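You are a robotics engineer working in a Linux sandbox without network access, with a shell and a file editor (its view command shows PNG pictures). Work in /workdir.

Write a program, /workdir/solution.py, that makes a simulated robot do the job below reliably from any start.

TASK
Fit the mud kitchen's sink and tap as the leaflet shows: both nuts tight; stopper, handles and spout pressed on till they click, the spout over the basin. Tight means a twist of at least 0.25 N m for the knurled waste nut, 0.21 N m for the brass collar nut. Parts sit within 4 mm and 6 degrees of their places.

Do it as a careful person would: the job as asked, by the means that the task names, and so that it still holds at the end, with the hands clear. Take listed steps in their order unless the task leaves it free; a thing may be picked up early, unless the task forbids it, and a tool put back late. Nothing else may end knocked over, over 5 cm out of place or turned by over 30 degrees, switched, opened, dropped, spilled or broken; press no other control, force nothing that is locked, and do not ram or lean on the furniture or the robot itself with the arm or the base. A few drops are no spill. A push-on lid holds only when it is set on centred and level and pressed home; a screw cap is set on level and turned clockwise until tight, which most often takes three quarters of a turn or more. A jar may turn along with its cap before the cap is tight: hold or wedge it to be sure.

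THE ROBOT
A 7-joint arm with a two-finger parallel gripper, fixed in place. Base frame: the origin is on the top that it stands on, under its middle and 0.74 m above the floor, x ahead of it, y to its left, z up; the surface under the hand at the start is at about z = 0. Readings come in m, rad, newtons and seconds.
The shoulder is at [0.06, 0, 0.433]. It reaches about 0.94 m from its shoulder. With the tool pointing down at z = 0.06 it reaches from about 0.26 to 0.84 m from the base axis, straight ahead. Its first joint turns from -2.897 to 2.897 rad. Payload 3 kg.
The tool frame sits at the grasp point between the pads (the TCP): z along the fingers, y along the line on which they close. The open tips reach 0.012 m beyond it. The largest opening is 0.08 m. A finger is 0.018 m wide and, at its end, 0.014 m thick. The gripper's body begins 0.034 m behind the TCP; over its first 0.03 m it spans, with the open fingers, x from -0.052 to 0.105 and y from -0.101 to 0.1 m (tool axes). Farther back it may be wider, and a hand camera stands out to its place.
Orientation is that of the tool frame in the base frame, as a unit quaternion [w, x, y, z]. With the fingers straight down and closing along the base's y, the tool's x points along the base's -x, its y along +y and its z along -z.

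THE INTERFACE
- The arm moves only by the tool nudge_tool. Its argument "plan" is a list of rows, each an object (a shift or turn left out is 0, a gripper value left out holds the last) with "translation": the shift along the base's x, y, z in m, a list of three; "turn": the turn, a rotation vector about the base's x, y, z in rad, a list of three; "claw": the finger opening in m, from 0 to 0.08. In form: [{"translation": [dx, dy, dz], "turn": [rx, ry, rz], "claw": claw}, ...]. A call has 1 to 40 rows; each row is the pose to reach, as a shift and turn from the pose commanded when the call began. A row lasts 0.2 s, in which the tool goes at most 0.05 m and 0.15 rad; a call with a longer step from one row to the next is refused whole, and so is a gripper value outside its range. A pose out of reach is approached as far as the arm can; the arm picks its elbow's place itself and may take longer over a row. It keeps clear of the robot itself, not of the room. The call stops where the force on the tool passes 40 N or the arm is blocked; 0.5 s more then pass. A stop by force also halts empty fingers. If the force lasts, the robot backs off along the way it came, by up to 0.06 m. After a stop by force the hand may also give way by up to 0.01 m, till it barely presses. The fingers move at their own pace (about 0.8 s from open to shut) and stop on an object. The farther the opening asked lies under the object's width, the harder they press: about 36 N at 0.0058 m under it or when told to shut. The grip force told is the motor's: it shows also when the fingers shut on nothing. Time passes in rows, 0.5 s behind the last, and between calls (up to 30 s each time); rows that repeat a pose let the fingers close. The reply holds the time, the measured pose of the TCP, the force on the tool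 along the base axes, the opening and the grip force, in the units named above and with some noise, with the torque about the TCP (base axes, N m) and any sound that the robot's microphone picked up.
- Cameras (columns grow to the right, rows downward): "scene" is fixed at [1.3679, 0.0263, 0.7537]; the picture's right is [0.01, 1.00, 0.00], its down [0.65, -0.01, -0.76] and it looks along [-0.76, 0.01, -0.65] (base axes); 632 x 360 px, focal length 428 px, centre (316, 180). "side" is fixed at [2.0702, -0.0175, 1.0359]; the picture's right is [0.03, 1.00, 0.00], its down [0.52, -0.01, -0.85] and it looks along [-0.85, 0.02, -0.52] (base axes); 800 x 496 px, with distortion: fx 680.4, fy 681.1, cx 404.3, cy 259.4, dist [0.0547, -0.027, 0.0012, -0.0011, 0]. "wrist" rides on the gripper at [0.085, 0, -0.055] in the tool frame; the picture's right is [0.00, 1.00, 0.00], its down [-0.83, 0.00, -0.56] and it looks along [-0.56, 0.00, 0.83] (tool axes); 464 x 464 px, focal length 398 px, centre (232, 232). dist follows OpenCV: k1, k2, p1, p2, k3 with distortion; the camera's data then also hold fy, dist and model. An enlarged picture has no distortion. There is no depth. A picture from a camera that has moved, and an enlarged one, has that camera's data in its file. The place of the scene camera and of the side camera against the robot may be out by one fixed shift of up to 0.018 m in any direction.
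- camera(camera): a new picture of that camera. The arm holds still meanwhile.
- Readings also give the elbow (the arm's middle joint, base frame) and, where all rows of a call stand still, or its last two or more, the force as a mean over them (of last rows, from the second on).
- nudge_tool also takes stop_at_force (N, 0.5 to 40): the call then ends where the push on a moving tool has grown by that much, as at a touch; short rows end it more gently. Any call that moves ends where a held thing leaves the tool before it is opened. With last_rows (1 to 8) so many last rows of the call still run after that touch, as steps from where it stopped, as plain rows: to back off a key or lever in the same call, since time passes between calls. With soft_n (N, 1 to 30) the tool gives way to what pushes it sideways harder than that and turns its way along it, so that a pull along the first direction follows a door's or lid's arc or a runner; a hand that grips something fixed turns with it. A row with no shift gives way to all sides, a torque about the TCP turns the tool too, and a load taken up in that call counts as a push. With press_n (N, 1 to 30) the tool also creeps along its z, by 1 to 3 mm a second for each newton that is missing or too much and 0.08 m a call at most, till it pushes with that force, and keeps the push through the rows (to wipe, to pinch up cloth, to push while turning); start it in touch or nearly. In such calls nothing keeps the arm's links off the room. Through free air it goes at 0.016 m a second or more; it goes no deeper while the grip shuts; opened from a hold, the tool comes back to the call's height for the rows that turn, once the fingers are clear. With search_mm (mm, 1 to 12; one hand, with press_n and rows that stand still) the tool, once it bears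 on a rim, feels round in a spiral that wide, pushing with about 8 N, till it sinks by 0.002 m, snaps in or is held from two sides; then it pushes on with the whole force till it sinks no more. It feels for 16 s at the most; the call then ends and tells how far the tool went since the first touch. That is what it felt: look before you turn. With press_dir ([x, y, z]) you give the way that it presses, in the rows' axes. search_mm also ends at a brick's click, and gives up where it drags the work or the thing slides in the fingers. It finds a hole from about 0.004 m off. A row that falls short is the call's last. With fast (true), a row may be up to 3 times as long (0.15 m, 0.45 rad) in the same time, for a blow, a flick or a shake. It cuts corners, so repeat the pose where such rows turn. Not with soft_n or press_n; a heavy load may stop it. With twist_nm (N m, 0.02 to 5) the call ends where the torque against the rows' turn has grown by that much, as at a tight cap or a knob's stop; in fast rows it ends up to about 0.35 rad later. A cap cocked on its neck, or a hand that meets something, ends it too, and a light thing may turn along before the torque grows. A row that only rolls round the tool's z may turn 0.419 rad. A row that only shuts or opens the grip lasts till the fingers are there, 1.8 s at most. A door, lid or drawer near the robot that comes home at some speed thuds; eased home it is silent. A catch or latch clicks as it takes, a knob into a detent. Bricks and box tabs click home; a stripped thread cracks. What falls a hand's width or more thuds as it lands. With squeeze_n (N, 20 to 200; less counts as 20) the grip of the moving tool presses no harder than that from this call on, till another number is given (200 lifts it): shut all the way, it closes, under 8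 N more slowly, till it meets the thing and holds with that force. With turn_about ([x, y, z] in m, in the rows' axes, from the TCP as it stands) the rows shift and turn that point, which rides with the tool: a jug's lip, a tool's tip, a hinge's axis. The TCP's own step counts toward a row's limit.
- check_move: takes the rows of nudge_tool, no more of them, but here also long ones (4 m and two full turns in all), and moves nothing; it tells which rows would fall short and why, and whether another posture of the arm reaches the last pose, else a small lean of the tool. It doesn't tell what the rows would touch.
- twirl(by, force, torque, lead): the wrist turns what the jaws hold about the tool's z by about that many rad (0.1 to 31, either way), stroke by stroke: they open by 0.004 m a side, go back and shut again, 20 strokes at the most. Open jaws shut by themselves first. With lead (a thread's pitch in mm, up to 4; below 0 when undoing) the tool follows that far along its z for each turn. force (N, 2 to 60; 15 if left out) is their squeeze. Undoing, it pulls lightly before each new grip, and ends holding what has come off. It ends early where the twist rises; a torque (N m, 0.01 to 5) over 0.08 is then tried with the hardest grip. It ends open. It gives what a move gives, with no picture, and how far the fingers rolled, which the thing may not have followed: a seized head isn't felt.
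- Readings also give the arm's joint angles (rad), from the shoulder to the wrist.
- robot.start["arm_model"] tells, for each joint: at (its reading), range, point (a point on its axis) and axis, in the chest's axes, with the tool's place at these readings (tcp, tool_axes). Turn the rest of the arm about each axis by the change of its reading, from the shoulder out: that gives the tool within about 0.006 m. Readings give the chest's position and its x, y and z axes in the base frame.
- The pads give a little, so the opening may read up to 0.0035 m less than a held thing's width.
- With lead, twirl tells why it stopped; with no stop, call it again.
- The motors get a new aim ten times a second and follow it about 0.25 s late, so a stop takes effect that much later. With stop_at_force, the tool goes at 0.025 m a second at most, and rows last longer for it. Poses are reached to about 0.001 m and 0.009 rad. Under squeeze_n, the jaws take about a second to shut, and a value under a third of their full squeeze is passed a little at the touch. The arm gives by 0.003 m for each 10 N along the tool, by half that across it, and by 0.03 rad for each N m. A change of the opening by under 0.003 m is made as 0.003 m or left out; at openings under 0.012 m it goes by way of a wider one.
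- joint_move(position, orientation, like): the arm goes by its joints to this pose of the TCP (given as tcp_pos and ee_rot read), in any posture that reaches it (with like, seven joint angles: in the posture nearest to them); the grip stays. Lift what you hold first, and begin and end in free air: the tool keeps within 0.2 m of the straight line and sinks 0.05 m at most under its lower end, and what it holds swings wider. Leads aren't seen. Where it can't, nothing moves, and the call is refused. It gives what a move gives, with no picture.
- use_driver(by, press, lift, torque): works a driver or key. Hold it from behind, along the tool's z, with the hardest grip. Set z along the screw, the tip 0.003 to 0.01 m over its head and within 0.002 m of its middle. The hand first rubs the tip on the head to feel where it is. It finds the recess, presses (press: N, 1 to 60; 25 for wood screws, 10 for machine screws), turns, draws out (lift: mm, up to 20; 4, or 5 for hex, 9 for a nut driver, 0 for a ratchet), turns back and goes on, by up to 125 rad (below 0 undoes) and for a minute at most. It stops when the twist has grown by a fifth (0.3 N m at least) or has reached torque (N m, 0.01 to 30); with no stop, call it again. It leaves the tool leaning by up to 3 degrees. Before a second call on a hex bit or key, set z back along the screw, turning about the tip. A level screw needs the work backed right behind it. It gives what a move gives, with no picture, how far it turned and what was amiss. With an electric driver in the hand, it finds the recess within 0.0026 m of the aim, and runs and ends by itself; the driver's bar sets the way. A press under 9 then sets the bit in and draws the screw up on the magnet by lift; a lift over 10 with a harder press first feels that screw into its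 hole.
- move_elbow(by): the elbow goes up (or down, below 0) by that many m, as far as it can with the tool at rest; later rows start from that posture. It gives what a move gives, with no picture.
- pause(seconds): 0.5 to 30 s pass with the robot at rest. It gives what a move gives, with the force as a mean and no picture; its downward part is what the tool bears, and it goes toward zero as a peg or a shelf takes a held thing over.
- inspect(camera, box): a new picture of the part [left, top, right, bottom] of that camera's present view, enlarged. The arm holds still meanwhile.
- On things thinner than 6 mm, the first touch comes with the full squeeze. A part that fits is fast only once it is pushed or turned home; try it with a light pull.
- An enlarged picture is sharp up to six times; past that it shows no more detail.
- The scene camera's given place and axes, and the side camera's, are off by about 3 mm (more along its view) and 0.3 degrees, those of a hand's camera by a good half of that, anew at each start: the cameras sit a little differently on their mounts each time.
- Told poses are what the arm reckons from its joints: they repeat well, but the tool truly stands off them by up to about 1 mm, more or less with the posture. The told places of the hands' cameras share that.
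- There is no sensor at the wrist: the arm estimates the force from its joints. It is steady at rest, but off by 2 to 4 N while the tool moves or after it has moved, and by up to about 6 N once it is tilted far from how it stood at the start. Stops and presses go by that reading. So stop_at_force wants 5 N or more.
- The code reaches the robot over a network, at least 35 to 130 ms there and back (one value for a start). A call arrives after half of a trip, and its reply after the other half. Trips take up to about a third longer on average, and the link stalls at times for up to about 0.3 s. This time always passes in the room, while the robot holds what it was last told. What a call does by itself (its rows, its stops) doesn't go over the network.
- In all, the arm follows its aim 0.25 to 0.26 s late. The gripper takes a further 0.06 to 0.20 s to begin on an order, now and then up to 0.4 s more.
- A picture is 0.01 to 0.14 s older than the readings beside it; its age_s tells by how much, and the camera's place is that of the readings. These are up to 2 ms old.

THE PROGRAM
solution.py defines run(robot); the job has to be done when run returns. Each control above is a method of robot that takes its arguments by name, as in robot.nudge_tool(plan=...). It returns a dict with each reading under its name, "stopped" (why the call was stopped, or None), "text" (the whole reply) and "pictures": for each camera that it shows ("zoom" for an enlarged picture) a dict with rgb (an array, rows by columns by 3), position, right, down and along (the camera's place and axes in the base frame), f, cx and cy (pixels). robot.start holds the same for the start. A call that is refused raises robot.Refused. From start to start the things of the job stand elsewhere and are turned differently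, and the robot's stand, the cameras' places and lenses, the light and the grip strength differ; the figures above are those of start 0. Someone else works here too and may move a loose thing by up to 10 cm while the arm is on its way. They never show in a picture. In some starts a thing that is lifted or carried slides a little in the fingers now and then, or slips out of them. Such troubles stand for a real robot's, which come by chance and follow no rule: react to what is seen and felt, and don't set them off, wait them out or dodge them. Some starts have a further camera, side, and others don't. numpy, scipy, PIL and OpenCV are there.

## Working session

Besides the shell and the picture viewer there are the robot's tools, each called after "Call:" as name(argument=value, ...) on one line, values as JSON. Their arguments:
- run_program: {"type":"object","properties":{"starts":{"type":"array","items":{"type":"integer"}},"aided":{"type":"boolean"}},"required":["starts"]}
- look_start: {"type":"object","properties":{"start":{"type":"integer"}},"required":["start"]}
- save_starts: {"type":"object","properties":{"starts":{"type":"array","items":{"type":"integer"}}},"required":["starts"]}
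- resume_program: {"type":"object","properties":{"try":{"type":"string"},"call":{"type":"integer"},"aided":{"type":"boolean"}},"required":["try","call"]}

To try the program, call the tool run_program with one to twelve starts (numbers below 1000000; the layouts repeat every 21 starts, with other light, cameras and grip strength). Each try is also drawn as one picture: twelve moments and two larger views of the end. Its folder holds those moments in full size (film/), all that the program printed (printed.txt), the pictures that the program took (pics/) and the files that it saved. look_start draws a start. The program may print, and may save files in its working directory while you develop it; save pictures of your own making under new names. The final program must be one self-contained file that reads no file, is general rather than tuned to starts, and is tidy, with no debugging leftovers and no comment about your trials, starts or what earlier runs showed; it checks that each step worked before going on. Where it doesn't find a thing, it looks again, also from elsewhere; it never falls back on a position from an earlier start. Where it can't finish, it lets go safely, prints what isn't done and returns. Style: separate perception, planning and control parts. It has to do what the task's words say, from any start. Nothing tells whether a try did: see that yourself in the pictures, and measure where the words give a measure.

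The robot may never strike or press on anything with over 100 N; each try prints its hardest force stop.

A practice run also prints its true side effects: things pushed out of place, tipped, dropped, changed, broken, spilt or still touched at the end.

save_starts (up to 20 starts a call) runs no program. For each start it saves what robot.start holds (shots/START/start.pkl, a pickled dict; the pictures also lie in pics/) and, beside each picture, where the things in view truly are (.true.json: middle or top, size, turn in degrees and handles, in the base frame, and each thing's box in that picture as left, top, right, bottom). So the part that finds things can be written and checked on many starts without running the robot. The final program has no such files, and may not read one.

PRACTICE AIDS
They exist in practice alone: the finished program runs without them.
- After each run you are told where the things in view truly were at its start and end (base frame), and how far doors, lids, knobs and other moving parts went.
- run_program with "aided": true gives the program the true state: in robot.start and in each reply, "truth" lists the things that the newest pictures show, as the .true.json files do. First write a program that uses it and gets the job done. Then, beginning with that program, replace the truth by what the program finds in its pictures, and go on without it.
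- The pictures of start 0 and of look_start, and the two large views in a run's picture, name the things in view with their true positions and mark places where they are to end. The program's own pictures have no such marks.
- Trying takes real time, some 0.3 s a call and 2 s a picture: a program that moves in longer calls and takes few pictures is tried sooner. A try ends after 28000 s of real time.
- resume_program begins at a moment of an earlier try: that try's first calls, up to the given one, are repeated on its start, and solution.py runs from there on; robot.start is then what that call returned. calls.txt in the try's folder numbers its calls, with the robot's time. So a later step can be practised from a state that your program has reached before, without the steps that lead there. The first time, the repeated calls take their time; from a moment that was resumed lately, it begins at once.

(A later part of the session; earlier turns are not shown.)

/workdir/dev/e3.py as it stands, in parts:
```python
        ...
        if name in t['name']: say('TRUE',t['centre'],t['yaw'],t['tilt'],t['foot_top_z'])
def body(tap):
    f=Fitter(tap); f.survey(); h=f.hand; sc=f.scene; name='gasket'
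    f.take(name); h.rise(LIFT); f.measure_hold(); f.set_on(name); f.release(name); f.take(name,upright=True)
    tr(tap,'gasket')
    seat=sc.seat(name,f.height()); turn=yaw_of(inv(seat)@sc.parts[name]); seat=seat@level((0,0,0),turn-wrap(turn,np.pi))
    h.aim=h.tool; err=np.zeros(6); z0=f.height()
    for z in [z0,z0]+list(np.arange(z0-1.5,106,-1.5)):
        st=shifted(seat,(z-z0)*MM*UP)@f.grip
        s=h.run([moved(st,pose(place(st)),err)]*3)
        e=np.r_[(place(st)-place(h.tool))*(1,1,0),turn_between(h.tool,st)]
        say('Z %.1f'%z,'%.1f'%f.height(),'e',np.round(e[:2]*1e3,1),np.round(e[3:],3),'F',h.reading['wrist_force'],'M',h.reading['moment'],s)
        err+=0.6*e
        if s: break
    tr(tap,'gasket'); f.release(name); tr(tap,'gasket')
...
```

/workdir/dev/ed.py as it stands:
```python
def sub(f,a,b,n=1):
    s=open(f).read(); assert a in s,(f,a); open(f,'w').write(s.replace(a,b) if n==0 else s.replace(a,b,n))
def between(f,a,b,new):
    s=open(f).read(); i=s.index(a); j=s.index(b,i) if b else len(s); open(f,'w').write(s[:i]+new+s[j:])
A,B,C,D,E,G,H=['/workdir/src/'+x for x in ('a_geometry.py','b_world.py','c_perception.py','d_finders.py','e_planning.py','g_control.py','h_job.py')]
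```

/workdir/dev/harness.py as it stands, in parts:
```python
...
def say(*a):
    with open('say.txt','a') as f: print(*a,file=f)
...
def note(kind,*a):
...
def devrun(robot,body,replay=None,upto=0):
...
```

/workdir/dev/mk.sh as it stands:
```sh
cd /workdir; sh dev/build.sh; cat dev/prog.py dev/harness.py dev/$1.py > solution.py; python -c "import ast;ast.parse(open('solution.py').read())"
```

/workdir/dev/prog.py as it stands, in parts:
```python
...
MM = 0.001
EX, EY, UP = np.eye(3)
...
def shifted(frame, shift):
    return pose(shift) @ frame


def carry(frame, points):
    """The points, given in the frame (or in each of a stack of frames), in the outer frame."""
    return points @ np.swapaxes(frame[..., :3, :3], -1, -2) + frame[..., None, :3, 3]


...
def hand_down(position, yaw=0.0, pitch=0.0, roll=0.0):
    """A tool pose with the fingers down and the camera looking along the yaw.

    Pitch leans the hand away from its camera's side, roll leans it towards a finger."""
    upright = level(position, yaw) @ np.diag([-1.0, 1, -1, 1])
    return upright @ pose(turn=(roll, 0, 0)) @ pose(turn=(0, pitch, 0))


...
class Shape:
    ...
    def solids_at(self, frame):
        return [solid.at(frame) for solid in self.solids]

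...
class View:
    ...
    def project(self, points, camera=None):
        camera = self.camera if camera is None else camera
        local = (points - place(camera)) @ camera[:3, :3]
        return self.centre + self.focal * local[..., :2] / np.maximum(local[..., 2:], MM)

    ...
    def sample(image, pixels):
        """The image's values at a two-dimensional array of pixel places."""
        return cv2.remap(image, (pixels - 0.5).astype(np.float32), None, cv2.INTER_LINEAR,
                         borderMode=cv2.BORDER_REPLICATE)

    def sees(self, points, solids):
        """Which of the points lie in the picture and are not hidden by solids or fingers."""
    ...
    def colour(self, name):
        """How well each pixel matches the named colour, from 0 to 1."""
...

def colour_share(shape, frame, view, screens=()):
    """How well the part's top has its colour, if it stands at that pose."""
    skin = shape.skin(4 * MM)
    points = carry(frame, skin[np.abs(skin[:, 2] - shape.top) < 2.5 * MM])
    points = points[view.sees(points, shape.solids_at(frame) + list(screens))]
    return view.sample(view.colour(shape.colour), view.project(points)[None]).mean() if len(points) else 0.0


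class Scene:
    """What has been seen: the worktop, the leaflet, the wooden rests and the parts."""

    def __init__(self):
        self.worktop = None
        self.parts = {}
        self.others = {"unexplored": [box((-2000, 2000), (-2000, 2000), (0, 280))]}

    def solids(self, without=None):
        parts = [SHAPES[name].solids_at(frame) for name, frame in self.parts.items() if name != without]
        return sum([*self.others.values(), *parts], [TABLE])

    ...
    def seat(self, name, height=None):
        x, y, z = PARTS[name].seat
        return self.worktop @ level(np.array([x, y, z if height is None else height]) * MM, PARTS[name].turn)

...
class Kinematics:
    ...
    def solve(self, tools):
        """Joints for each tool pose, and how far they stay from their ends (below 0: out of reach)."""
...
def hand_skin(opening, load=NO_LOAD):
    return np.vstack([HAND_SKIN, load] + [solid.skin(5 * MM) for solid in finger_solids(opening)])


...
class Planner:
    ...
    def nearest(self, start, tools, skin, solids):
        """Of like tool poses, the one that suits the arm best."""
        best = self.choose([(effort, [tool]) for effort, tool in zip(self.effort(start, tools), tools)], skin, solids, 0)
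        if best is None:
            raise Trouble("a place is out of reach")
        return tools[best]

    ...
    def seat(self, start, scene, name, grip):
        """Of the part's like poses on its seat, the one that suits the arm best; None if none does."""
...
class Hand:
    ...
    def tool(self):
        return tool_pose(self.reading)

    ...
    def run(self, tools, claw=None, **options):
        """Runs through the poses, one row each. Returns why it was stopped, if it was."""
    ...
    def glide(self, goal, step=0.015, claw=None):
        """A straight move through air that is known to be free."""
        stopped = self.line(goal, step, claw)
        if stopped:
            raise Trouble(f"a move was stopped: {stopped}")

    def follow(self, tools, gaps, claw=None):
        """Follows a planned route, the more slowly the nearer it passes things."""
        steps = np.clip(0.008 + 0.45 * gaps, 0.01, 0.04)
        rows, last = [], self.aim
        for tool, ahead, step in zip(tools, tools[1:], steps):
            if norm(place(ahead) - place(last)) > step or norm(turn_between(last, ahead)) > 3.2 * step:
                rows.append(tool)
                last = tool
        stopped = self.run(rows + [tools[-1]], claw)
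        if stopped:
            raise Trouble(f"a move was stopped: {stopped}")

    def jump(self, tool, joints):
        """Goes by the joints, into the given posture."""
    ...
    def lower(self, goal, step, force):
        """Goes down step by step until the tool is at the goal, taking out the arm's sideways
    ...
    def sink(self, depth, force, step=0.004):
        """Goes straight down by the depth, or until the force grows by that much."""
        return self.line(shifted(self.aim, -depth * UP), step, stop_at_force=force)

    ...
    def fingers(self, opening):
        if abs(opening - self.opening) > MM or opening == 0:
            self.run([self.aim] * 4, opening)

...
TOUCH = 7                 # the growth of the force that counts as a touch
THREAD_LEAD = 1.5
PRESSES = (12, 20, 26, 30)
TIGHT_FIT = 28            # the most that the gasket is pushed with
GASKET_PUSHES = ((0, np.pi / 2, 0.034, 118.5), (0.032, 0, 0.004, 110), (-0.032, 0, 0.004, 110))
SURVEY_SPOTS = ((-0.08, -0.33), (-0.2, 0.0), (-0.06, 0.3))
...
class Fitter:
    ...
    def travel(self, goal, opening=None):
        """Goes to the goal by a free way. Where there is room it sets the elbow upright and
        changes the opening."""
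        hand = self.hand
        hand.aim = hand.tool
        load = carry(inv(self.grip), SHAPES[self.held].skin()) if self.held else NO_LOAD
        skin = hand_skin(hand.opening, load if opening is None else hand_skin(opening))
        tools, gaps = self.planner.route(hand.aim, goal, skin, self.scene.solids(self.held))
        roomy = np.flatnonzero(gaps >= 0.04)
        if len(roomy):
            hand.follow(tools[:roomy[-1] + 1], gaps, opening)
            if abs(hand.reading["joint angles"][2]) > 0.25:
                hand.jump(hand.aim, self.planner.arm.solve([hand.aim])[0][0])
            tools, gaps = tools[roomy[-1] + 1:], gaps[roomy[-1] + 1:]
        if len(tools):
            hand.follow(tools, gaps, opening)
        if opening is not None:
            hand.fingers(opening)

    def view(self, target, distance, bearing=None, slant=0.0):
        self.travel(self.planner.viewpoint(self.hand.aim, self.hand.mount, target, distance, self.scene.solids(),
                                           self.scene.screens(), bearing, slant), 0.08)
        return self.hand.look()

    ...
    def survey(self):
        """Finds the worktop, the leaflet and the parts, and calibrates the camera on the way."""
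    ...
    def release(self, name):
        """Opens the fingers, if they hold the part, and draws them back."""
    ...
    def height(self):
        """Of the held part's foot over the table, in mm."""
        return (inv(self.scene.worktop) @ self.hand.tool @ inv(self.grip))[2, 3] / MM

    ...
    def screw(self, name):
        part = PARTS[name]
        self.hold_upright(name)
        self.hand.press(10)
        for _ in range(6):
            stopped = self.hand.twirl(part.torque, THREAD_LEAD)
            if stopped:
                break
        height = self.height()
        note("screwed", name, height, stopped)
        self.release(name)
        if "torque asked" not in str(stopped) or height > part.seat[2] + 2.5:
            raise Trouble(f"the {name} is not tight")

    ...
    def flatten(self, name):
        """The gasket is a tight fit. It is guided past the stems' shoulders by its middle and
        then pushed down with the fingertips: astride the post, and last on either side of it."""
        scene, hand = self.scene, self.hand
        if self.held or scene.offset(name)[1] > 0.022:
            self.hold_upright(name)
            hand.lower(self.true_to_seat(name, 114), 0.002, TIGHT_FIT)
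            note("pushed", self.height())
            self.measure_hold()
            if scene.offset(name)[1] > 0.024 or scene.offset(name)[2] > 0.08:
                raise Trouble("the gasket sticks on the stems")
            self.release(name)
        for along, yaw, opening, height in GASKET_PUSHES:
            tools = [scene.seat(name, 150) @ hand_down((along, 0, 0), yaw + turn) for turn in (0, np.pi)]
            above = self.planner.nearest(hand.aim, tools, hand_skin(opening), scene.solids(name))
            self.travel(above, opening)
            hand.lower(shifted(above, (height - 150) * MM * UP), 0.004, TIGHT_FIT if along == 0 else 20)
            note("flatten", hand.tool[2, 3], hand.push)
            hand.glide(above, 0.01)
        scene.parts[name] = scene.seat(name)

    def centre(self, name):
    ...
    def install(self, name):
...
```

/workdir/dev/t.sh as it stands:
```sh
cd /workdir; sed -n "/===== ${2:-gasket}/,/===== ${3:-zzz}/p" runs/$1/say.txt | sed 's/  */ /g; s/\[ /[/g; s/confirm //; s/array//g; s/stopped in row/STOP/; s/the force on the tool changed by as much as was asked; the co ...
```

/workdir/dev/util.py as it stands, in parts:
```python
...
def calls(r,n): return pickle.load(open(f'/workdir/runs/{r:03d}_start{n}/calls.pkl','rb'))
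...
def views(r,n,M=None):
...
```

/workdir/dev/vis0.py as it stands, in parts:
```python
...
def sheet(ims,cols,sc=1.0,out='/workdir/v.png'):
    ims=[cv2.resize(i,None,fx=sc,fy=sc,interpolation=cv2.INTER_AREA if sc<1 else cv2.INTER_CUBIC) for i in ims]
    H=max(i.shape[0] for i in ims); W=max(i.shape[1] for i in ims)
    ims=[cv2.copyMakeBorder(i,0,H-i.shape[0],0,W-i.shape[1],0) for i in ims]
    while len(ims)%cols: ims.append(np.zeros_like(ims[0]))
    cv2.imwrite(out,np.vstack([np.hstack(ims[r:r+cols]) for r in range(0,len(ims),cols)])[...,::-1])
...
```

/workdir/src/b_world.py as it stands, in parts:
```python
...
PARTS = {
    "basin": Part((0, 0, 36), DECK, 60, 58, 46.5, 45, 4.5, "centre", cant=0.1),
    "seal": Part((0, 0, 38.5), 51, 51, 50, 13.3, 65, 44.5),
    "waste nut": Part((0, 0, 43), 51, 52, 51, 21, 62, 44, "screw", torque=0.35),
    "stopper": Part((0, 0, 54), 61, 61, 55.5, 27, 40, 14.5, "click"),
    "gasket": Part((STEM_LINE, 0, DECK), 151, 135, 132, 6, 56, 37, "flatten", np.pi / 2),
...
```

Call:
run_program(starts=[0,6])

```text
start 0: the program ran to its end; ended at 170 s after 120 calls; force stops 4, the hardest at 64 N; side effects: none; picture: runs/037_start0/film.png
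truly, at the start (base frame, m): small steel basin middle [0.781, -0.14, 0.031], turned 110.0 degrees; red waste seal middle [0.585, -0.215, 0.018], turned 102.0 degrees; black tap gasket middle [0.225, 0.234, 0.023], turned 144.0 degrees; chrome tap bridge middle [0.345, 0.259, 0.01], turned 130.0 degrees; knurled waste nut middle [0.656, -0.338, 0.009], turned 125.0 degrees; black sink stopper middle [0.641, -0.425, 0.015], turned 119.0 degrees; brass collar nut middle [0.462, 0.253, 0.007], turned 104.0 degrees; red tap handle middle [0.438, 0.324, 0.013], turned 130.0 degrees; blue tap handle middle [0.285, 0.379, 0.013], turned 152.0 degrees; swan neck spout middle [0.149, 0.23, 0.069], turned 54.0 degrees; tap parts board middle [0.197, 0.229, 0.015], turned 144.0 degrees
truly, at the end (base frame, m): small steel basin middle [0.781, -0.14, 0.031], turned 110.0 degrees; red waste seal middle [0.585, -0.215, 0.018], turned 102.0 degrees; black tap gasket middle [0.458, -0.037, 0.101], turned 135.0 degrees; chrome tap bridge middle [0.345, 0.259, 0.01], turned 130.0 degrees; knurled waste nut middle [0.656, -0.338, 0.009], turned 125.0 degrees; black sink stopper middle [0.641, -0.425, 0.015], turned 119.0 degrees; brass collar nut middle [0.462, 0.253, 0.007], turned 104.0 degrees; red tap handle middle [0.438, 0.324, 0.013], turned 130.0 degrees; blue tap handle middle [0.285, 0.379, 0.013], turned 152.0 degrees; swan neck spout middle [0.149, 0.23, 0.069], turned 54.0 degrees; leaflet middle [0.343, -0.255, 0.133], turned 146.0 degrees; ribbed seal rest middle [0.585, -0.215, 0.008], turned 102.0 degrees; tap parts board middle [0.197, 0.229, 0.015], turned 144.0 degrees
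a move was stopped: stopped in row 4: the force on the tool passed its limit at 64 N (the readings are from after the stop); the commanded pose is now the measured one; trying again
a move was stopped: stopped in row 4: the force on the tool passed its limit at 52 N (the readings are from after the stop); the commanded pose is now the measured one; trying again
a move was stopped: stopped in row 4: the force on the tool passed its limit at 57 N (the readings are from after the stop); the commanded pose is now the measured one; trying again

start 6: the program ran to its end; ended at 174 s after 121 calls; force stops 3, the hardest at 51 N; side effects: none; picture: runs/037_start6/film.png
truly, at the start (base frame, m): small steel basin middle [0.474, -0.654, 0.031], turned 86.0 degrees; red waste seal middle [0.289, -0.59, 0.018], turned 98.0 degrees; black tap gasket middle [0.292, -0.055, 0.023], turned 82.0 degrees; chrome tap bridge middle [0.396, 0.01, 0.01], turned 95.0 degrees; knurled waste nut middle [0.259, -0.696, 0.009], turned 88.0 degrees; black sink stopper middle [0.333, -0.673, 0.015], turned 124.0 degrees; brass collar nut middle [0.517, -0.129, 0.007], turned 101.0 degrees; red tap handle middle [0.483, -0.052, 0.013], turned 47.0 degrees; blue tap handle middle [0.524, 0.028, 0.013], turned 120.0 degrees; swan neck spout middle [0.252, 0.01, 0.069], turned -8.0 degrees; leaflet middle [0.065, -0.417, 0.133], turned 100.0 degrees; ribbed seal rest middle [0.289, -0.59, 0.008], turned 98.0 degrees
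truly, at the end (base frame, m): small steel basin middle [0.474, -0.654, 0.031], turned 86.0 degrees; red waste seal middle [0.289, -0.59, 0.018], turned 98.0 degrees; black tap gasket middle [0.298, -0.35, 0.104], turned 90.0 degrees; chrome tap bridge middle [0.396, 0.01, 0.01], turned 95.0 degrees; knurled waste nut middle [0.259, -0.696, 0.009], turned 88.0 degrees; black sink stopper middle [0.333, -0.673, 0.015], turned 124.0 degrees; brass collar nut middle [0.517, -0.129, 0.007], turned 101.0 degrees; red tap handle middle [0.483, -0.052, 0.013], turned 47.0 degrees; blue tap handle middle [0.524, 0.028, 0.013], turned 120.0 degrees; swan neck spout middle [0.252, 0.011, 0.069], turned -8.0 degrees; leaflet middle [0.065, -0.417, 0.133], turned 100.0 degrees; ribbed seal rest middle [0.289, -0.59, 0.008], turned 98.0 degrees; tap parts board middle [0.274, -0.032, 0.015], turned 82.0 degrees
a move was stopped: stopped in row 5: the force on the tool passed its limit at 51 N (the readings are from after the stop); the commanded pose is now the measured one; trying again
a move was stopped: stopped in row 4: the force on the tool passed its limit at 48 N (the readings are from after the stop); the commanded pose is now the measured one; trying again
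a move was stopped: stopped in row 5: the force on the tool passed its limit at 51 N (the readings are from after the stop); the commanded pose is now the measured one; trying again
```

```bash
cd /workdir; sh dev/t.sh 037_start6 | sed -n '6,62p'; sh dev/t.sh 037_start0 | grep -e '^\*' -e STOP | head -20
```

```text
 41 9 {'saf': 10} t76 [283.3 -105.2 27.1] F [1.1, 1.0, 1.0] w 0.0559 
* 43 gasket sup 0.69 col 0.90 [291.4 -55.7 20. ] d [-0.2 -0.2 0. ] r [0. 0. 0.002]
 44 4 t79 [283.3 -105.2 27.2] F [1.0, 0.7, 1.0] w 0.037 
 45 5 t80 [283.3 -105.1 67. ] F [1.1, 0.9, -1.0] w 0.037 
* 47 gasket sup 0.66 col 0.90 [291.4 -55.6 59.7] d [-0. -0.4 0. ] r [0.002 -0.012 0.006]
 48 19 t87 [297. -400.2 202.1] F [1.0, 2.2, 1.3] w 0.037 
 49 2 t88 [297.1 -400.2 172.7] F [0.8, 1.4, 1.0] w 0.037 
* 51 gasket sup 0.65 col 0.87 [297.7 -349.7 166. ] d [0.1 -0.5 0.6] r [-0.002 0.004 0.012]
 52 2 {'saf': 7} t90 [297.2 -400.6 166.2] F [1.4, 0.2, 1.5] w 0.037 
 53 2 {'saf': 7} t91 [297.4 -400.1 159.4] F [1.2, 0.1, 1.3] w 0.037 
 54 2 {'saf': 7} t92 [297.5 -400.3 152.4] F [1.2, 0.0, 2.2] w 0.037 
 55 2 {'saf': 7} t93 [297.7 -400.6 145.2] F [0.9, 2.3, 0.9] w 0.037 
 56 3 {'saf': 7} t95 [298.1 -400.6 139.1] F [0.6, -1.2, -1.1] w 0.037  STOP 3: 
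* 56 set on gasket 130.9291 [0.006 -0.613 -1.071]
 57 4 t96 [298.1 -400.7 140.3] F [0.4, 0.2, 1.1] w 0.0562 
 58 6 t98 [298.2 -410.3 188.8] F [0.8, 1.1, 0.3] w 0.0562 
 59 3 t99 [297.7 -350.3 197.8] F [1.2, 0.5, 0.6] w 0.0562 
* 61 gasket sup 0.90 col 0.68 [298.2 -350.5 131.2] d [-0.3 -0.2 -0. ] r [-0.003 -0.002 0.001]
 62 3 t102 [298.2 -350.8 176.9] F [1.9, 1.2, 1.4] w 0.0562 
 63 8 {'saf': 10} t104 [297.9 -350.9 137.5] F [1.0, 0.7, 1.5] w 0.0562 
* 65 gasket sup 0.70 col 0.77 [298.1 -350.4 131.8] d [0.1 0.1 0.6] r [0.007 -0.009 0. ]
 66 4 t107 [297.9 -350.8 137.6] F [1.3, 0.7, 1.4] w 0.037 
 67 1 t108 [297.9 -350.8 137.6] F [1.4, 0.1, 1.5] w 0.037 
 68 1 {'saf': 28} t109 [297.9 -350.8 137.6] F [2.5, 0.2, 6.6] w 0.037 
 69 1 {'saf': 28} t110 [297.8 -351.1 136.4] F [2.0, 1.6, 10.2] w 0.037 
 70 1 {'saf': 28} t110 [296.8 -350.8 134.6] F [2.6, -0.6, 10.0] w 0.037 
 71 1 {'saf': 28} t111 [296.7 -351.1 132.7] F [1.3, 1.1, 9.8] w 0.037 
 72 1 {'saf': 28} t112 [297. -350.7 130.8] F [0.3, 1.4, 10.8] w 0.037 
 73 1 {'saf': 28} t113 [297.4 -350.7 129.7] F [-0.1, 0.3, 10.1] w 0.037 
 74 1 {'saf': 28} t113 [296.8 -350. 126.5] F [2.7, 0.4, 8.7] w 0.037 
 75 1 {'saf': 28} t114 [296.8 -350. 124. ] F [2.0, 0.9, 8.2] w 0.037 
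 76 1 {'saf': 28} t115 [297.1 -350.4 122.3] F [1.3, 1.1, 8.4] w 0.037 
 77 1 {'saf': 28} t116 [297.1 -350.4 120.5] F [1.9, 1.7, 9.3] w 0.037 
* 77 pushed 114.3979
* 79 gasket sup 0.81 col 0.83 [297.1 -350.1 114.8] d [0. -0.2 -0.1] r [-0.003 -0.001 -0.001]
 80 2 t118 [297.1 -350.4 120.5] F [2.9, 1.0, 6.2] w 0.037 
 81 2 t119 [297.1 -350.4 120.5] F [4.0, -0.3, 3.6] w 0.037 
 82 4 t120 [296.9 -350. 120.2] F [2.1, 1.8, 0.6] w 0.0559 
 83 6 t122 [296.7 -349.4 170.4] F [1.3, 2.2, -0.6] w 0.0559 
 84 40 t131 [297.7 -349.8 154.8] F [1.9, 2.1, 0.8] w 0.034 
 85 13 t134 [297.4 -349.6 150.1] F [2.3, 2.0, 0.5] w 0.034 
 86 2 {'saf': 28} t135 [298.1 -350.2 146.4] F [2.3, 2.0, 0.2] w 0.034 
 87 2 {'saf': 28} t136 [296.9 -350.2 142.2] F [1.2, 2.1, -0.5] w 0.034 
 88 2 {'saf': 28} t137 [297.7 -351.1 138. ] F [1.5, 1.3, 1.0] w 0.034 
 89 2 {'saf': 28} t138 [297.5 -349.9 134.1] F [1.0, 0.9, 0.6] w 0.034 
 90 2 {'saf': 28} t139 [297.5 -350.2 132.2] F [0.0, 2.7, 7.0] w 0.0337 
 91 2 {'saf': 28} t140 [297.8 -351.2 129.8] F [0.6, 2.7, 9.7] w 0.0337 
 92 2 {'saf': 28} t141 [297.8 -350.3 126. ] F [2.2, -1.0, 9.2] w 0.0337 
 93 2 {'saf': 28} t142 [297.1 -350.9 121.6] F [0.6, 1.1, 8.4] w 0.0337 
 94 1 {'saf': 28} t143 [297.6 -350.4 119. ] F [0.3, 1.3, 9.0] w 0.0337 
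* 94 flatten 0.119 9.0051
 95 4 t144 [297.1 -349.6 149.9] F [1.5, 0.8, -0.1] w 0.034 
 96 40 t146 [297.3 -350.1 157.8] F [0.8, 1.9, 0.0] w 0.0122  STOP 5: the force on the tool passed its limit at 51 N 
# a move was stopped: STOP 5: the force on the tool passed its limit at 51 N 
 97 7 {'saf': 20} t147 [297.3 -350.1 157.8] F [0.5, 2.1, 0.7] w 0.0122  STOP 4: 
 98 1 t149 [297.4 -349.9 150.4] F [0.8, 1.9, 1.2] w 0.034 
 99 2 {'saf': 28} t150 [297.6 -350.2 146.8] F [1.2, 0.9, 2.3] w 0.034 
* 33 gasket sup 0.76 col 0.85 [224.1 235.3 20. ] d [1.5 0.4 0. ] r [0. 0. 0.]
* 37 gasket sup 0.54 col 0.86 [224.8 234.6 20. ] d [-1. 0. 0.] r [0. 0. -0.006]
* 42 gasket sup 0.70 col 0.91 [225.5 234.5 58.1] d [-0.7 0.3 1.3] r [-0.001 -0.013 0.006]
* 47 gasket sup 0.75 col 0.86 [458.5 -36.6 165.1] d [-0.5 0.1 0.9] r [-0.005 -0.011 0.004]
 53 3 {'saf': 7} t89 [493.8 -71.8 140. ] F [-0.5, -1.2, 2.3] w 0.0371  STOP 3: 
* 53 set on gasket 133.5416 [-0.068 0.065 1.542]
* 58 gasket sup 0.86 col 0.80 [458.8 -37. 131.5] d [-0.4 -0.2 -0.4] r [0. -0.001 -0.004]
* 62 gasket sup 0.74 col 0.78 [458.8 -37. 131.2] d [-0. -0. -0.3] r [0.001 -0.012 0.001]
* 75 pushed 114.4957
* 77 gasket sup 0.86 col 0.87 [458.2 -36.9 113.2] d [0.2 -0.3 -0.5] r [0.002 -0.036 0.001]
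 92 1 {'saf': 28} t137 [457.7 -36.6 117.2] F [0.4, 0.6, 1.2] w 0.0339  STOP 1: the force on the tool passed its limit at 40 N 
* 92 flatten 0.1172 1.1992
 94 21 t141 [458.8 -36.2 152.7] F [3.7, -1.1, -2.8] w 0.0122  STOP 4: the force on the tool passed its limit at 64 N 
# a move was stopped: STOP 4: the force on the tool passed its limit at 64 N 
 95 7 {'saf': 20} t142 [458.8 -36.2 152.8] F [-1.5, -0.2, -0.9] w 0.0122  STOP 3: 
* 104 flatten 0.1173 2.1961
 106 21 t155 [458.5 -36.9 153.4] F [2.2, 0.1, -1.0] w 0.0122  STOP 4: the force on the tool passed its limit at 52 N 
# a move was stopped: STOP 4: the force on the tool passed its limit at 52 N 
 107 7 {'saf': 20} t156 [458.4 -36.9 153.4] F [-0.6, 0.0, 0.1] w 0.0122  STOP 3: 
* 117 flatten 0.1174 3.9935
```

```bash
cd /workdir/dev; python - <<'E'
from ed import *
between(H,'        roomy = np.flatnonzero(gaps >= 0.04)','    def view(self','''        roomy = np.flatnonzero(gaps >= ROOM)
        if len(roomy):
            first, last = roomy[0] if opening is not None else 0, roomy[-1] + 1
            hand.follow(tools[:first], gaps)
            hand.follow(tools[first:last], gaps[first:], opening)
            if abs(hand.reading["joint angles"][2]) > 0.25:
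                hand.jump(hand.aim, self.planner.arm.solve([hand.aim])[0][0])
            tools, gaps = tools[last:], gaps[last:]
        hand.follow(tools, gaps)
        if opening is not None:
            hand.fingers(opening)

''')
sub(H,'THREAD_LEAD =','''ROOM = 0.04               # the clearance at which the fingers and the elbow may move freely
THREAD_LEAD =''')
sub(G,"stopped = self.run(rows + [tools[-1]], claw)","stopped = self.run(rows + list(tools[-1:]), claw)")
between(H,'        for along, yaw, opening, height in GASKET_PUSHES:','        scene.parts[name] = scene.seat(name)\n','''        for along, yaw, opening, start, end in GASKET_PUSHES:
            tools = [scene.seat(name, 175) @ hand_down((along, 0, 0), yaw + turn) for turn in (0, np.pi)]
            above = self.planner.nearest(hand.aim, tools, hand_skin(opening), scene.solids(name))
            self.travel(above, opening)
            hand.sink((175 - start) * MM, TOUCH, 0.005)
            hand.lower(shifted(above, (end - 175) * MM * UP), 0.003, TIGHT_FIT)
            note("flatten", hand.tool[2, 3], hand.push)
            hand.glide(above, 0.012)
''')
sub(H,'''GASKET_PUSHES = ((0, np.pi / 2, 0.034, 118.5), (0.032, 0, 0.004, 110), (-0.032, 0, 0.004, 110))''',
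'''# Where along the gasket, the hand's yaw, the opening, and from which height to which (mm).
GASKET_PUSHES = ((0, np.pi / 2, 0.034, 135, 119.5), (0.032, 0, 0.004, 123, 111), (-0.032, 0, 0.004, 118, 111))''')
E
sh mk.sh r2
```

```text
(no output)
```

Call:
run_program(starts=[0,6])

```text
start 0: the program ran to its end; ended at 672 s after 374 calls; force stops 0; side effects: none; picture: runs/038_start0/film.png
truly, at the start (base frame, m): small steel basin middle [0.781, -0.14, 0.031], turned 110.0 degrees; red waste seal middle [0.585, -0.215, 0.018], turned 102.0 degrees; black tap gasket middle [0.225, 0.234, 0.023], turned 144.0 degrees; chrome tap bridge middle [0.345, 0.259, 0.01], turned 130.0 degrees; knurled waste nut middle [0.656, -0.338, 0.009], turned 125.0 degrees; black sink stopper middle [0.641, -0.425, 0.015], turned 119.0 degrees; brass collar nut middle [0.462, 0.253, 0.007], turned 104.0 degrees; red tap handle middle [0.438, 0.324, 0.013], turned 130.0 degrees; blue tap handle middle [0.285, 0.379, 0.013], turned 152.0 degrees; swan neck spout middle [0.149, 0.23, 0.069], turned 54.0 degrees; tap parts board middle [0.197, 0.229, 0.015], turned 144.0 degrees
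truly, at the end (base frame, m): small steel basin middle [0.781, -0.14, 0.031], turned 110.0 degrees; red waste seal middle [0.585, -0.215, 0.018], turned 102.0 degrees; black tap gasket middle [0.458, -0.037, 0.097], turned 135.0 degrees; chrome tap bridge middle [0.458, -0.037, 0.109], turned 135.0 degrees; knurled waste nut middle [0.656, -0.338, 0.009], turned 125.0 degrees; black sink stopper middle [0.641, -0.425, 0.015], turned 119.0 degrees; brass collar nut middle [0.458, -0.037, 0.126], turned 39.0 degrees; red tap handle middle [0.499, -0.078, 0.135], turned 45.0 degrees; blue tap handle middle [0.417, 0.004, 0.135], turned 135.0 degrees; swan neck spout middle [0.489, -0.005, 0.193], turned 136.0 degrees; leaflet middle [0.343, -0.255, 0.133], turned 146.0 degrees; ribbed seal rest middle [0.585, -0.215, 0.008], turned 102.0 degrees
the fingers do not get at the spout; trying again
the fingers do not get at the spout; trying again
the fingers do not get at the spout; trying again

start 6: the program ran to its end; ended at 733 s after 384 calls; force stops 1, the hardest at 40 N; side effects: none; picture: runs/038_start6/film.png
truly, at the start (base frame, m): small steel basin middle [0.474, -0.654, 0.031], turned 86.0 degrees; red waste seal middle [0.289, -0.59, 0.018], turned 98.0 degrees; black tap gasket middle [0.292, -0.055, 0.023], turned 82.0 degrees; chrome tap bridge middle [0.396, 0.01, 0.01], turned 95.0 degrees; knurled waste nut middle [0.259, -0.696, 0.009], turned 88.0 degrees; black sink stopper middle [0.333, -0.673, 0.015], turned 124.0 degrees; brass collar nut middle [0.517, -0.129, 0.007], turned 101.0 degrees; red tap handle middle [0.483, -0.052, 0.013], turned 47.0 degrees; blue tap handle middle [0.524, 0.028, 0.013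], turned 120.0 degrees; swan neck spout middle [0.252, 0.01, 0.069], turned -8.0 degrees; leaflet middle [0.065, -0.417, 0.133], turned 100.0 degrees; ribbed seal rest middle [0.289, -0.59, 0.008], turned 98.0 degrees
truly, at the end (base frame, m): small steel basin middle [0.474, -0.654, 0.031], turned 86.0 degrees; red waste seal middle [0.289, -0.59, 0.018], turned 98.0 degrees; black tap gasket middle [0.298, -0.351, 0.097], turned 90.0 degrees; chrome tap bridge middle [0.298, -0.35, 0.109], turned 90.0 degrees; knurled waste nut middle [0.259, -0.696, 0.009], turned 88.0 degrees; black sink stopper middle [0.333, -0.673, 0.015], turned 124.0 degrees; brass collar nut middle [0.298, -0.35, 0.126], turned 116.0 degrees; red tap handle middle [0.298, -0.408, 0.135], turned 0.0 degrees; blue tap handle middle [0.298, -0.292, 0.135], turned 90.0 degrees; swan neck spout middle [0.342, -0.347, 0.192], turned 94.0 degrees; leaflet middle [0.065, -0.417, 0.133], turned 100.0 degrees; ribbed seal rest middle [0.289, -0.59, 0.008], turned 98.0 degrees; tap parts board middle [0.274, -0.031, 0.015], turned 82.0 degrees
the collar nut is not tight; trying again
the fingers do not get at the spout; trying again
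the fingers do not get at the spout; trying again
the fingers do not get at the spout; trying again
```

```bash
cd /workdir; sh dev/t.sh 038_start6 gasket spout | grep -e '^\*' -e STOP -e '^#' -e '===' -e twirl -e press | grep -v "sup 0.[789]" | cut -c1-130;  sh dev/t.sh 038_start6 spout | head -50
```

```text
===== gasket
* 44 gasket sup 0.54 col 0.89 [291.5 -54.7 20. ] d [0.3 0. 0. ] r [0. 0. -0.002]
* 48 gasket sup 0.65 col 0.93 [291.2 -56.2 58.4] d [-1.1 0.2 1.4] r [0.001 -0.004 -0.003]
* 53 gasket sup 0.64 col 0.87 [297.2 -350. 165.9] d [-1. 0.3 1.2] r [0. -0.002 -0.002]
 59 3 {'saf': 7} t96 [297.6 -399.4 140.2] F [1.0, -0.8, -0.1] w 0.037  STOP 3: 
* 59 set on gasket 131.5703 [-0.031 0.012 -0.43 ]
* 80 pushed 114.3345
* 95 flatten 0.1197 9.4988
 108 1 {'saf': 28} t163 [298. -318.7 111.4] F [1.2, 0.8, 0.5] w 0.0044  STOP 1: the force on the tool passed its limit at 40 N 
* 108 flatten 0.1114 0.4977
* 116 flatten 0.1111 1.2004
* 121 inspect gasket [0. -0.001 0.019]
===== bridge
 143 12 {'saf': 7} t209 [297.4 -351.1 121.8] F [1.7, 0.5, 0.5] w 0.0377  STOP 12: 
* 143 set on bridge 99.2988 [-0.555 0.01 0.299]
* 149 inspect bridge [0.001 -0.001 0.008]
===== collar nut
 173 4 {'saf': 7} t252 [297.7 -351.7 142.4] F [1.5, 0.5, 1.3] w 0.0292  STOP 4: 
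* 173 set on collar nut 129.1779 [0.228 -0.166 1.178]
 174 8 {'press_n': 10} t254 [297.7 -351.7 142.4] F [1.8, 4.9, 9.6] w 0.0292 
 175 twirl 0 {'by': 25, 'force': 15, 'torque': 0.3, 'lead': 1.5} t317 [297.5 -350.1 138.6] F [2.5, 0.4, 0.8] w 0.0451  fingers rol
 176 twirl 0 {'by': 25, 'force': 15, 'torque': 0.3, 'lead': 1.5} t380 [297.1 -350. 136.1] F [1.9, 1.2, 1.1] w 0.0451  fingers roll
 177 twirl 0 {'by': 25, 'force': 15, 'torque': 0.3, 'lead': 1.5} t416 [297.6 -350. 135.1] F [1.5, 0.0, 0.8] w 0.0459  fingers roll
* 177 screwed collar nut 121.8808 the twist at the wrist rose to the torque asked for
# the collar nut is not tight; trying again
 192 8 {'press_n': 10} t437 [297.7 -349.1 133.3] F [1.9, 6.2, 9.8] w 0.0292 
 193 twirl 0 {'by': 25, 'force': 15, 'torque': 0.3, 'lead': 1.5} t488 [298.9 -351.2 134.7] F [0.8, 1.4, 0.8] w 0.0459  fingers rol
* 193 screwed collar nut 120.7726 the twist at the wrist rose to the torque asked for
* 200 inspect collar nut [0.002 -0.003 0.019]
===== red handle
* 207 red handle sup 0.59 col 0.85 [482.4 -52.1 0. ] d [0.1 -0.3 0. ] r [0. 0. -0.002]
* 211 red handle sup 0.63 col 0.90 [481.4 -52.1 40.2] d [1. 0.1 -0. ] r [-0.001 0.014 0. ]
* 215 red handle sup 0.64 col 0.90 [297.9 -409.1 148.7] d [0.2 0.1 0.4] r [-0.001 0.007 -0.002]
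 220 5 {'saf': 7} t525 [297.6 -408. 142.1] F [2.4, 0.6, 0.3] w 0.0322  heard: snap STOP 5: 
* 220 set on red handle 122.44 [0.334 -0.23 -1.06 ]
 221 8 {'press_n': 12} t527 [297.6 -408. 142.1] F [-0.5, 5.1, 12.7] w 0.0322 
* 221 clicked red handle 122.44 12 1
* 228 red handle sup 0.69 col 0.88 [297.9 -408.4 121.1] d [0.5 -0.4 -1.4] r [0.008 0.003 0.005]
* 228 inspect red handle [0.001 -0.001 0.008]
===== blue handle
* 231 blue handle sup 0.66 col 0.91 [523.1 28.1 0. ] d [0. -0.3 0. ] r [0. 0. -0.017]
* 235 blue handle sup 0.56 col 0.91 [523.8 27.7 0. ] d [0.3 -0.7 0. ] r [0. 0. -0.005]
* 240 blue handle sup 0.58 col 0.94 [523.7 26.9 40.2] d [0.6 0. -0.4] r [-0.004 0.001 0.004]
* 244 blue handle sup 0.62 col 0.92 [298.2 -291.8 148.8] d [-0. 0. -0.1] r [-0.006 -0.001 0.004]
 249 5 {'saf': 7} t563 [297.7 -292. 142.4] F [2.0, -0.1, -0.9] w 0.0322  heard: snap STOP 5: 
* 249 set on blue handle 122.8509 [0.136 -0.02 -0.649]
 250 8 {'press_n': 12} t565 [297.7 -292. 142.4] F [-0.7, 2.9, 10.8] w 0.0322 
* 250 clicked blue handle 122.8511 12 1
* 257 inspect blue handle [0. -0.001 0.018]
===== spout
===== spout
 258 11 t577 [292.4 -4.6 157.8] F [2.8, -1.6, -0.9] w 0.05 
 259 joint 0 t579 [293.3 -4.8 158.6] F [0.4, -0.4, -0.9] w 0.05 
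* 261 spout sup 0.75 col 1.00 [258. 53. 10.4] d [-0.1 -0.1 -0. ] r [0. -0. -0.002]
 262 3 t581 [278.9 -2.4 144.6] F [1.8, 1.3, -0.9] w 0.05 
 263 8 {'saf': 10} t583 [250.3 2.3 116.3] F [1.8, 0.5, 0.1] w 0.05 
* 265 spout sup 0.76 col 1.00 [258.1 53.2 10.4] d [-0.2 0. -0. ] r [0. -0. -0.003]
 266 4 t586 [250.6 2.2 116.5] F [2.3, 0.4, 0.3] w 0.0148 
 267 6 t588 [251. 2.6 156.3] F [1.6, 0.2, -0.7] w 0.0148 
* 269 spout sup 0.80 col 1.00 [257.9 53.8 50.7] d [0.2 0.7 0.3] r [0.002 0.008 -0. ]
 270 14 t594 [340.5 -267.8 290.8] F [1.4, -0.2, -0.1] w 0.0148 
 271 13 t597 [345.6 -349.6 272.4] F [3.5, -0.3, 1.4] w 0.0148 
* 273 spout sup 0.75 col 1.00 [295.7 -349.3 165.5] d [-0.6 0.7 0.6] r [0.003 0.004 -0.003]
 274 1 {'saf': 7} t599 [346.5 -350.1 269.3] F [2.3, 0.5, 1.8] w 0.0148 
 275 1 {'saf': 7} t600 [347.1 -349.3 266.4] F [2.7, 0.6, 1.6] w 0.0148 
 276 1 {'saf': 7} t601 [346.9 -349. 262.6] F [1.6, 0.9, 1.4] w 0.0148 
 277 1 {'saf': 7} t602 [346.2 -349.6 259.6] F [1.2, 1.0, 1.4] w 0.0148 
 278 6 {'saf': 7} t603 [346.2 -349.8 241.7] F [2.1, 1.1, 1.3] w 0.0148  STOP 6: 
* 278 set on spout 134.3055 [0.116 -0.927 -1.694]
 279 4 t605 [346. -349.4 252.7] F [1.5, 0.6, 1.7] w 0.0448 
 280 6 t606 [345.8 -313.2 287. ] F [2.4, -1.5, 0.3] w 0.0448 
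 281 40 t616 [298.9 -346.1 305.4] F [2.3, 0.8, 0.6] w 0.05 
 282 14 t619 [298.8 -350.5 292.2] F [0.6, 0.5, 2.0] w 0.05 
 283 joint 0 t620 [299.2 -351. 292.2] F [0.2, 2.1, 0.8] w 0.05 
 284 1 t621 [298.9 -351. 277.1] F [1.4, 1.5, 0.2] w 0.05 
* 286 spout sup 0.87 col 1.00 [299.1 -350.1 132.1] d [1.5 0.9 -1.9] r [-0. 0.017 0.064]
 287 3 t624 [302.5 -349. 254.3] F [1.8, 0.6, 1.7] w 0.05 
 288 9 {'saf': 10} t626 [302.5 -349.5 215.2] F [1.3, 1.6, 2.2] w 0.05 
* 290 spout sup 0.76 col 0.00 [299.2 -350.1 133.5] d [0.1 0. 1.4] r [-0.002 -0.003 -0. ]
 291 8 t629 [302.3 -349.2 275. ] F [2.6, 1.1, -1.2] w 0.05 
 292 1 t630 [303.8 -349.5 274.9] F [1.7, 1.4, 0.7] w 0.05 
* 294 spout sup 0.81 col 1.00 [298.7 -349.9 132.7] d [-0.4 0.2 0.6] r [0.006 0.002 0.003]
 295 2 t633 [303.2 -349.7 255.2] F [3.0, 0.4, 0.7] w 0.05 
 296 8 {'saf': 10} t635 [302.9 -349.7 215.7] F [2.0, 1.3, 1.7] w 0.05 
* 298 spout sup 0.74 col 0.00 [298.9 -350. 134.1] d [0.2 -0.1 1.5] r [-0.004 -0.002 0. ]
 299 8 t638 [303.3 -349.5 275.5] F [1.1, 1.4, -0.3] w 0.05 
 300 1 t639 [303.4 -349.7 275.4] F [1.0, 1.5, -0.1] w 0.05 
* 302 spout sup 0.78 col 1.00 [298.6 -349.7 133. ] d [-0. 0.2 0.3] r [-0.001 0.003 -0.001]
 303 2 t641 [303.5 -349.9 255.9] F [1.6, 0.5, 1.9] w 0.05 
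 304 8 {'saf': 10} t643 [302.5 -349.6 215.9] F [2.0, 1.8, 1.7] w 0.05 
* 306 spout sup 0.76 col 0.00 [298.8 -349.7 133.7] d [0.2 0.1 0.7] r [0.002 -0.006 -0. ]
 307 8 t647 [303.6 -350.1 276.2] F [-0.3, 0.2, -1.0] w 0.05 
 308 1 t648 [303.6 -350.1 275.9] F [0.4, -0.4, -0.6] w 0.05 
* 310 spout sup 0.84 col 1.00 [298.9 -349.8 133. ] d [0.2 -0.1 0. ] r [-0.001 0.005 -0.001]
 311 3 t650 [304. -349.6 255.6] F [1.8, 0.5, 1.0] w 0.05 
 312 9 {'saf': 10} t652 [303.2 -349.3 215.7] F [1.1, 0.8, 1.4] w 0.05 
* 314 spout sup 0.76 col 0.00 [299.1 -349.8 134.2] d [0.2 -0. 1.2] r [0. -0.006 -0. ]
 315 8 t656 [304.4 -349.2 275.7] F [2.3, 0.3, -1.2] w 0.05 
# the fingers do not get at the spout; trying again
 316 6 {'saf': 20} t658 [304.2 -349.3 305. ] F [1.5, 1.3, 1.1] w 0.05 
```

```bash
cd /workdir; grep -h twirl runs/038_start6/say.txt runs/038_start0/say.txt | sed 's/  */ /g; s/{.*}//; s/q3.*q5 [-0-9.]*//' | cut -c1-200; sh dev/t.sh 038_start0 gasket zz | grep -e '^\*' -e STOP -e '^#' -e '===' | grep -v "sup 0.[6789]" | cut -c1-130; cd dev; python - <<'E'
from util import *
b={v.n:v for v in views(38,6)}
print(sorted(b))
sheet([b[k].rgb for k in (121,149,200,228,257,273,286,290)],4,0.8)
E
```

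```text
 175 twirl 0  t317 [ 297.5 -350.1 138.6] F [2.5, 0.4, 0.8] w 0.0451  fingers rolled: 17.628 strokes: 7
 176 twirl 0  t380 [ 297.1 -350. 136.1] F [1.9, 1.2, 1.1] w 0.0451  fingers rolled: 15.708 strokes: 6
 177 twirl 0  t416 [ 297.6 -350. 135.1] F [1.5, 0.0, 0.8] w 0.0459  fingers rolled: 4.328 strokes: 4 stopped: the twist at the wrist rose to the torque asked for
 193 twirl 0  t488 [ 298.9 -351.2 134.7] F [0.8, 1.4, 0.8] w 0.0459  fingers rolled: 6.091 strokes: 7 stopped: the twist at the wrist rose to the torque asked for
 188 twirl 0  t335 [458.4 -36.7 136. ] F [1.3, -1.4, -0.1] w 0.0454  fingers rolled: 17.802 strokes: 7
 189 twirl 0  t398 [458.6 -36.5 132. ] F [-0.1, 1.0, 0.7] w 0.0454  fingers rolled: 15.533 strokes: 6
 190 twirl 0  t435 [458.6 -36.6 131.7] F [1.0, 0.5, 0.5] w 0.0458  fingers rolled: 4.224 strokes: 4 stopped: the twist at the wrist rose to the torque asked for
===== gasket
* 38 gasket sup 0.57 col 0.86 [225.2 234.7 20. ] d [0.4 -0. 0. ] r [0. 0. -0.004]
 53 3 {'saf': 7} t89 [494.1 -71.6 139.7] F [-0.2, -0.5, 2.2] w 0.0371  STOP 3: 
* 53 set on gasket 132.954 [-0.148 0.01 0.954]
* 76 pushed 114.1377
* 93 flatten 0.1182 14.7965
* 106 flatten 0.1115 30.7076
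* 120 flatten 0.1113 34.3947
* 125 inspect gasket [0.001 0. 0.014]
===== bridge
 146 12 {'saf': 7} t208 [459.3 -37. 122.7] F [0.2, -0.4, 1.0] w 0.0378  STOP 12: 
* 146 set on bridge 99.3239 [-0.275 -0.242 0.324]
* 152 inspect bridge [0.001 -0.001 0.014]
===== collar nut
 174 4 {'saf': 7} t247 [458.2 -37.7 145.3] F [-1.0, -1.9, 1.3] w 0.0314  STOP 4: 
* 174 set on collar nut 128.8888 [0.245 -0.298 0.889]
* 190 screwed collar nut 119.3928 the twist at the wrist rose to the torque asked for
* 196 inspect collar nut [0. -0. 0.014]
===== red handle
 216 5 {'saf': 7} t471 [499.4 -77.6 143.2] F [1.5, 1.4, -1.6] w 0.032  heard: snap STOP 5: 
* 216 set on red handle 123.284 [-0.341 -0.326 -0.216]
* 217 clicked red handle 123.184 12 1
* 224 inspect red handle [0. 0. 0.008]
===== blue handle
* 231 blue handle sup 0.52 col 0.82 [285. 378.4 0. ] d [-0.4 -0.4 0. ] r [0. 0. 0.001]
* 235 blue handle sup 0.59 col 0.92 [284.6 378.3 39.8] d [-0.6 0.2 0.6] r [-0.001 0.005 -0.002]
 244 5 {'saf': 7} t507 [417.4 4.4 142.2] F [2.2, -0.8, -2.1] w 0.032  heard: snap STOP 5: 
* 244 set on blue handle 123.4131 [-0.116 0.034 -0.087]
* 245 clicked blue handle 123.4131 12 1
* 252 inspect blue handle [0.001 0. 0.009]
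===== spout
 274 6 {'saf': 7} t549 [492.4 -2.1 241.8] F [2.1, 0.3, 2.2] w 0.0147  STOP 6: 
* 274 set on spout 134.9345 [0.174 -0.914 -1.065]
# the fingers do not get at the spout; trying again
# the fingers do not get at the spout; trying again
# the fingers do not get at the spout; trying again
 say('=====',name); f.install(name)
[4, 7, 11, 14, 17, 21, 25, 28, 31, 35, 40, 44, 48, 53, 64, 68, 82, 121, 125, 129, 133, 137, 149, 154, 158, 162, 167, 185, 189, 200, 203, 207, 211, 215, 228, 231, 235, 240, 244, 257, 261, 265, 269, 273, 286, 290, 294, 298, 302, 306, 310, 314, 320, 324, 328, 332, 336, 340, 344, 348, 354, 358, 362, 366, 370, 374, 378, 382]
```

View /workdir/v.png

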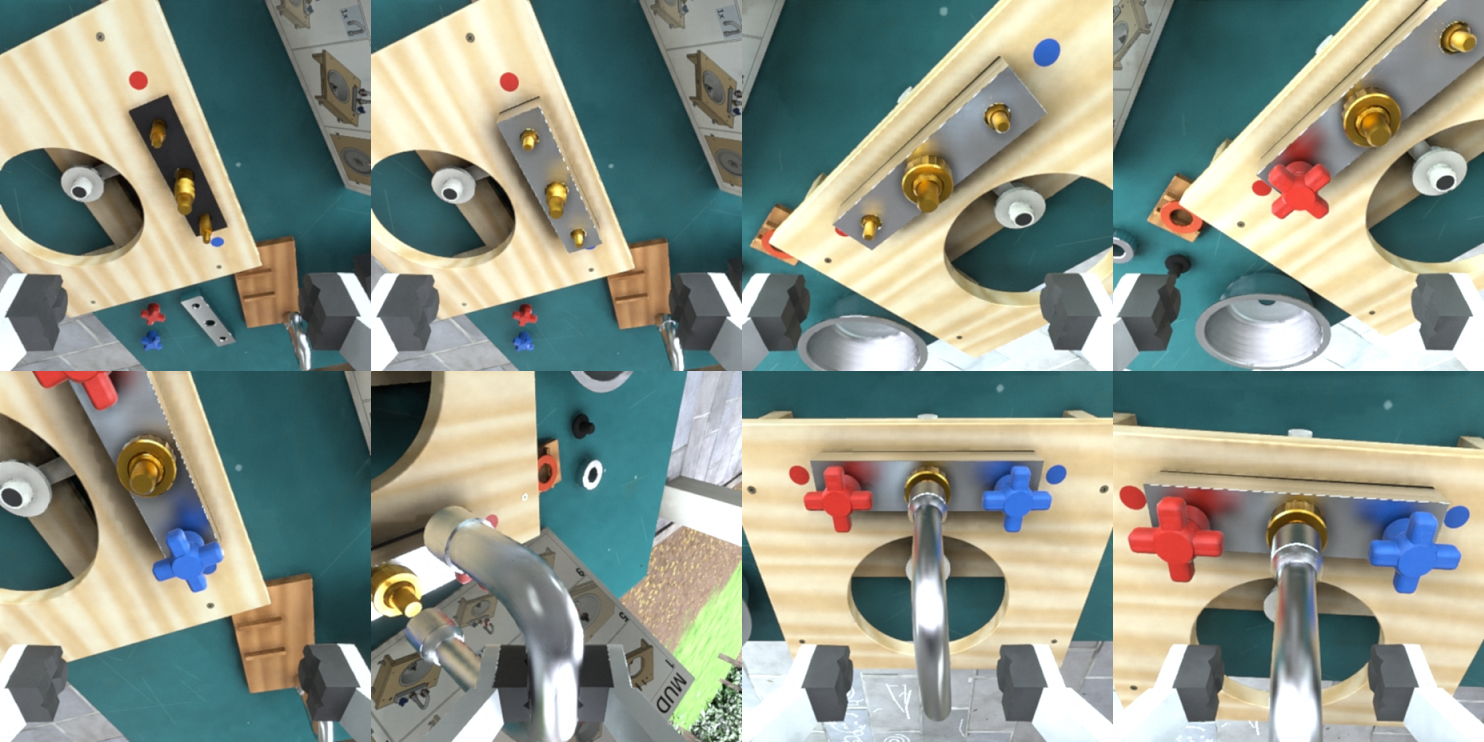

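```bash
cd /workdir/dev; python - <<'E'
from ed import *
between(D,'def colour_share(','class Scene','''def colour_share(shape, frame, view, screens=()):
    """How well the part has its colour if it stands at that pose: its top, or else its sides."""
    skin = shape.skin(4 * MM)
    skin = skin[view.sees(carry(frame, skin), shape.solids_at(frame) + list(screens))]
    top = skin[np.abs(skin[:, 2] - shape.top) < 2.5 * MM]
    points = carry(frame, top if len(top) >= 3 else skin)
    return view.sample(view.colour(shape.colour), view.project(points)[None]).mean() if len(points) else 0.0


''')
sub(H,'''135, 119.5), (0.032, 0, 0.004, 123, 111), (-0.032, 0, 0.004, 118, 111))''','''135, 120.3), (0.032, 0, 0.004, 124, 112), (-0.032, 0, 0.004, 119, 112))''')
sub(H,'''        height = self.height()
        note("screwed", name, height, stopped)
        self.release(name)
        if "torque asked" not in str(stopped) or height > part.seat[2] + 2.5:''','''        note("screwed", name, self.height(), stopped)
        self.release(name)
        if "torque asked" not in str(stopped):''')
open('harness.py','a').write('''
def resumed(tap,done):
    """survey from the record, then go on from the present state"""
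    f=Fitter(tap); f.survey(); tap.old=[]; f.hand.reading=tap.r.start; f.hand.aim=f.hand.tool
    for n in done: f.scene.parts[n]=f.scene.seat(n)
    return f
''')
open('e4.py','w').write('''def body(tap):
    f=resumed(tap,list(PARTS)[4:]); say('===== spout'); f.install('spout')
def run(robot): devrun(robot,body,'/workdir/runs/038_start6/calls.pkl',60)
''')
E
sh mk.sh e4
```

```text
(no output)
```

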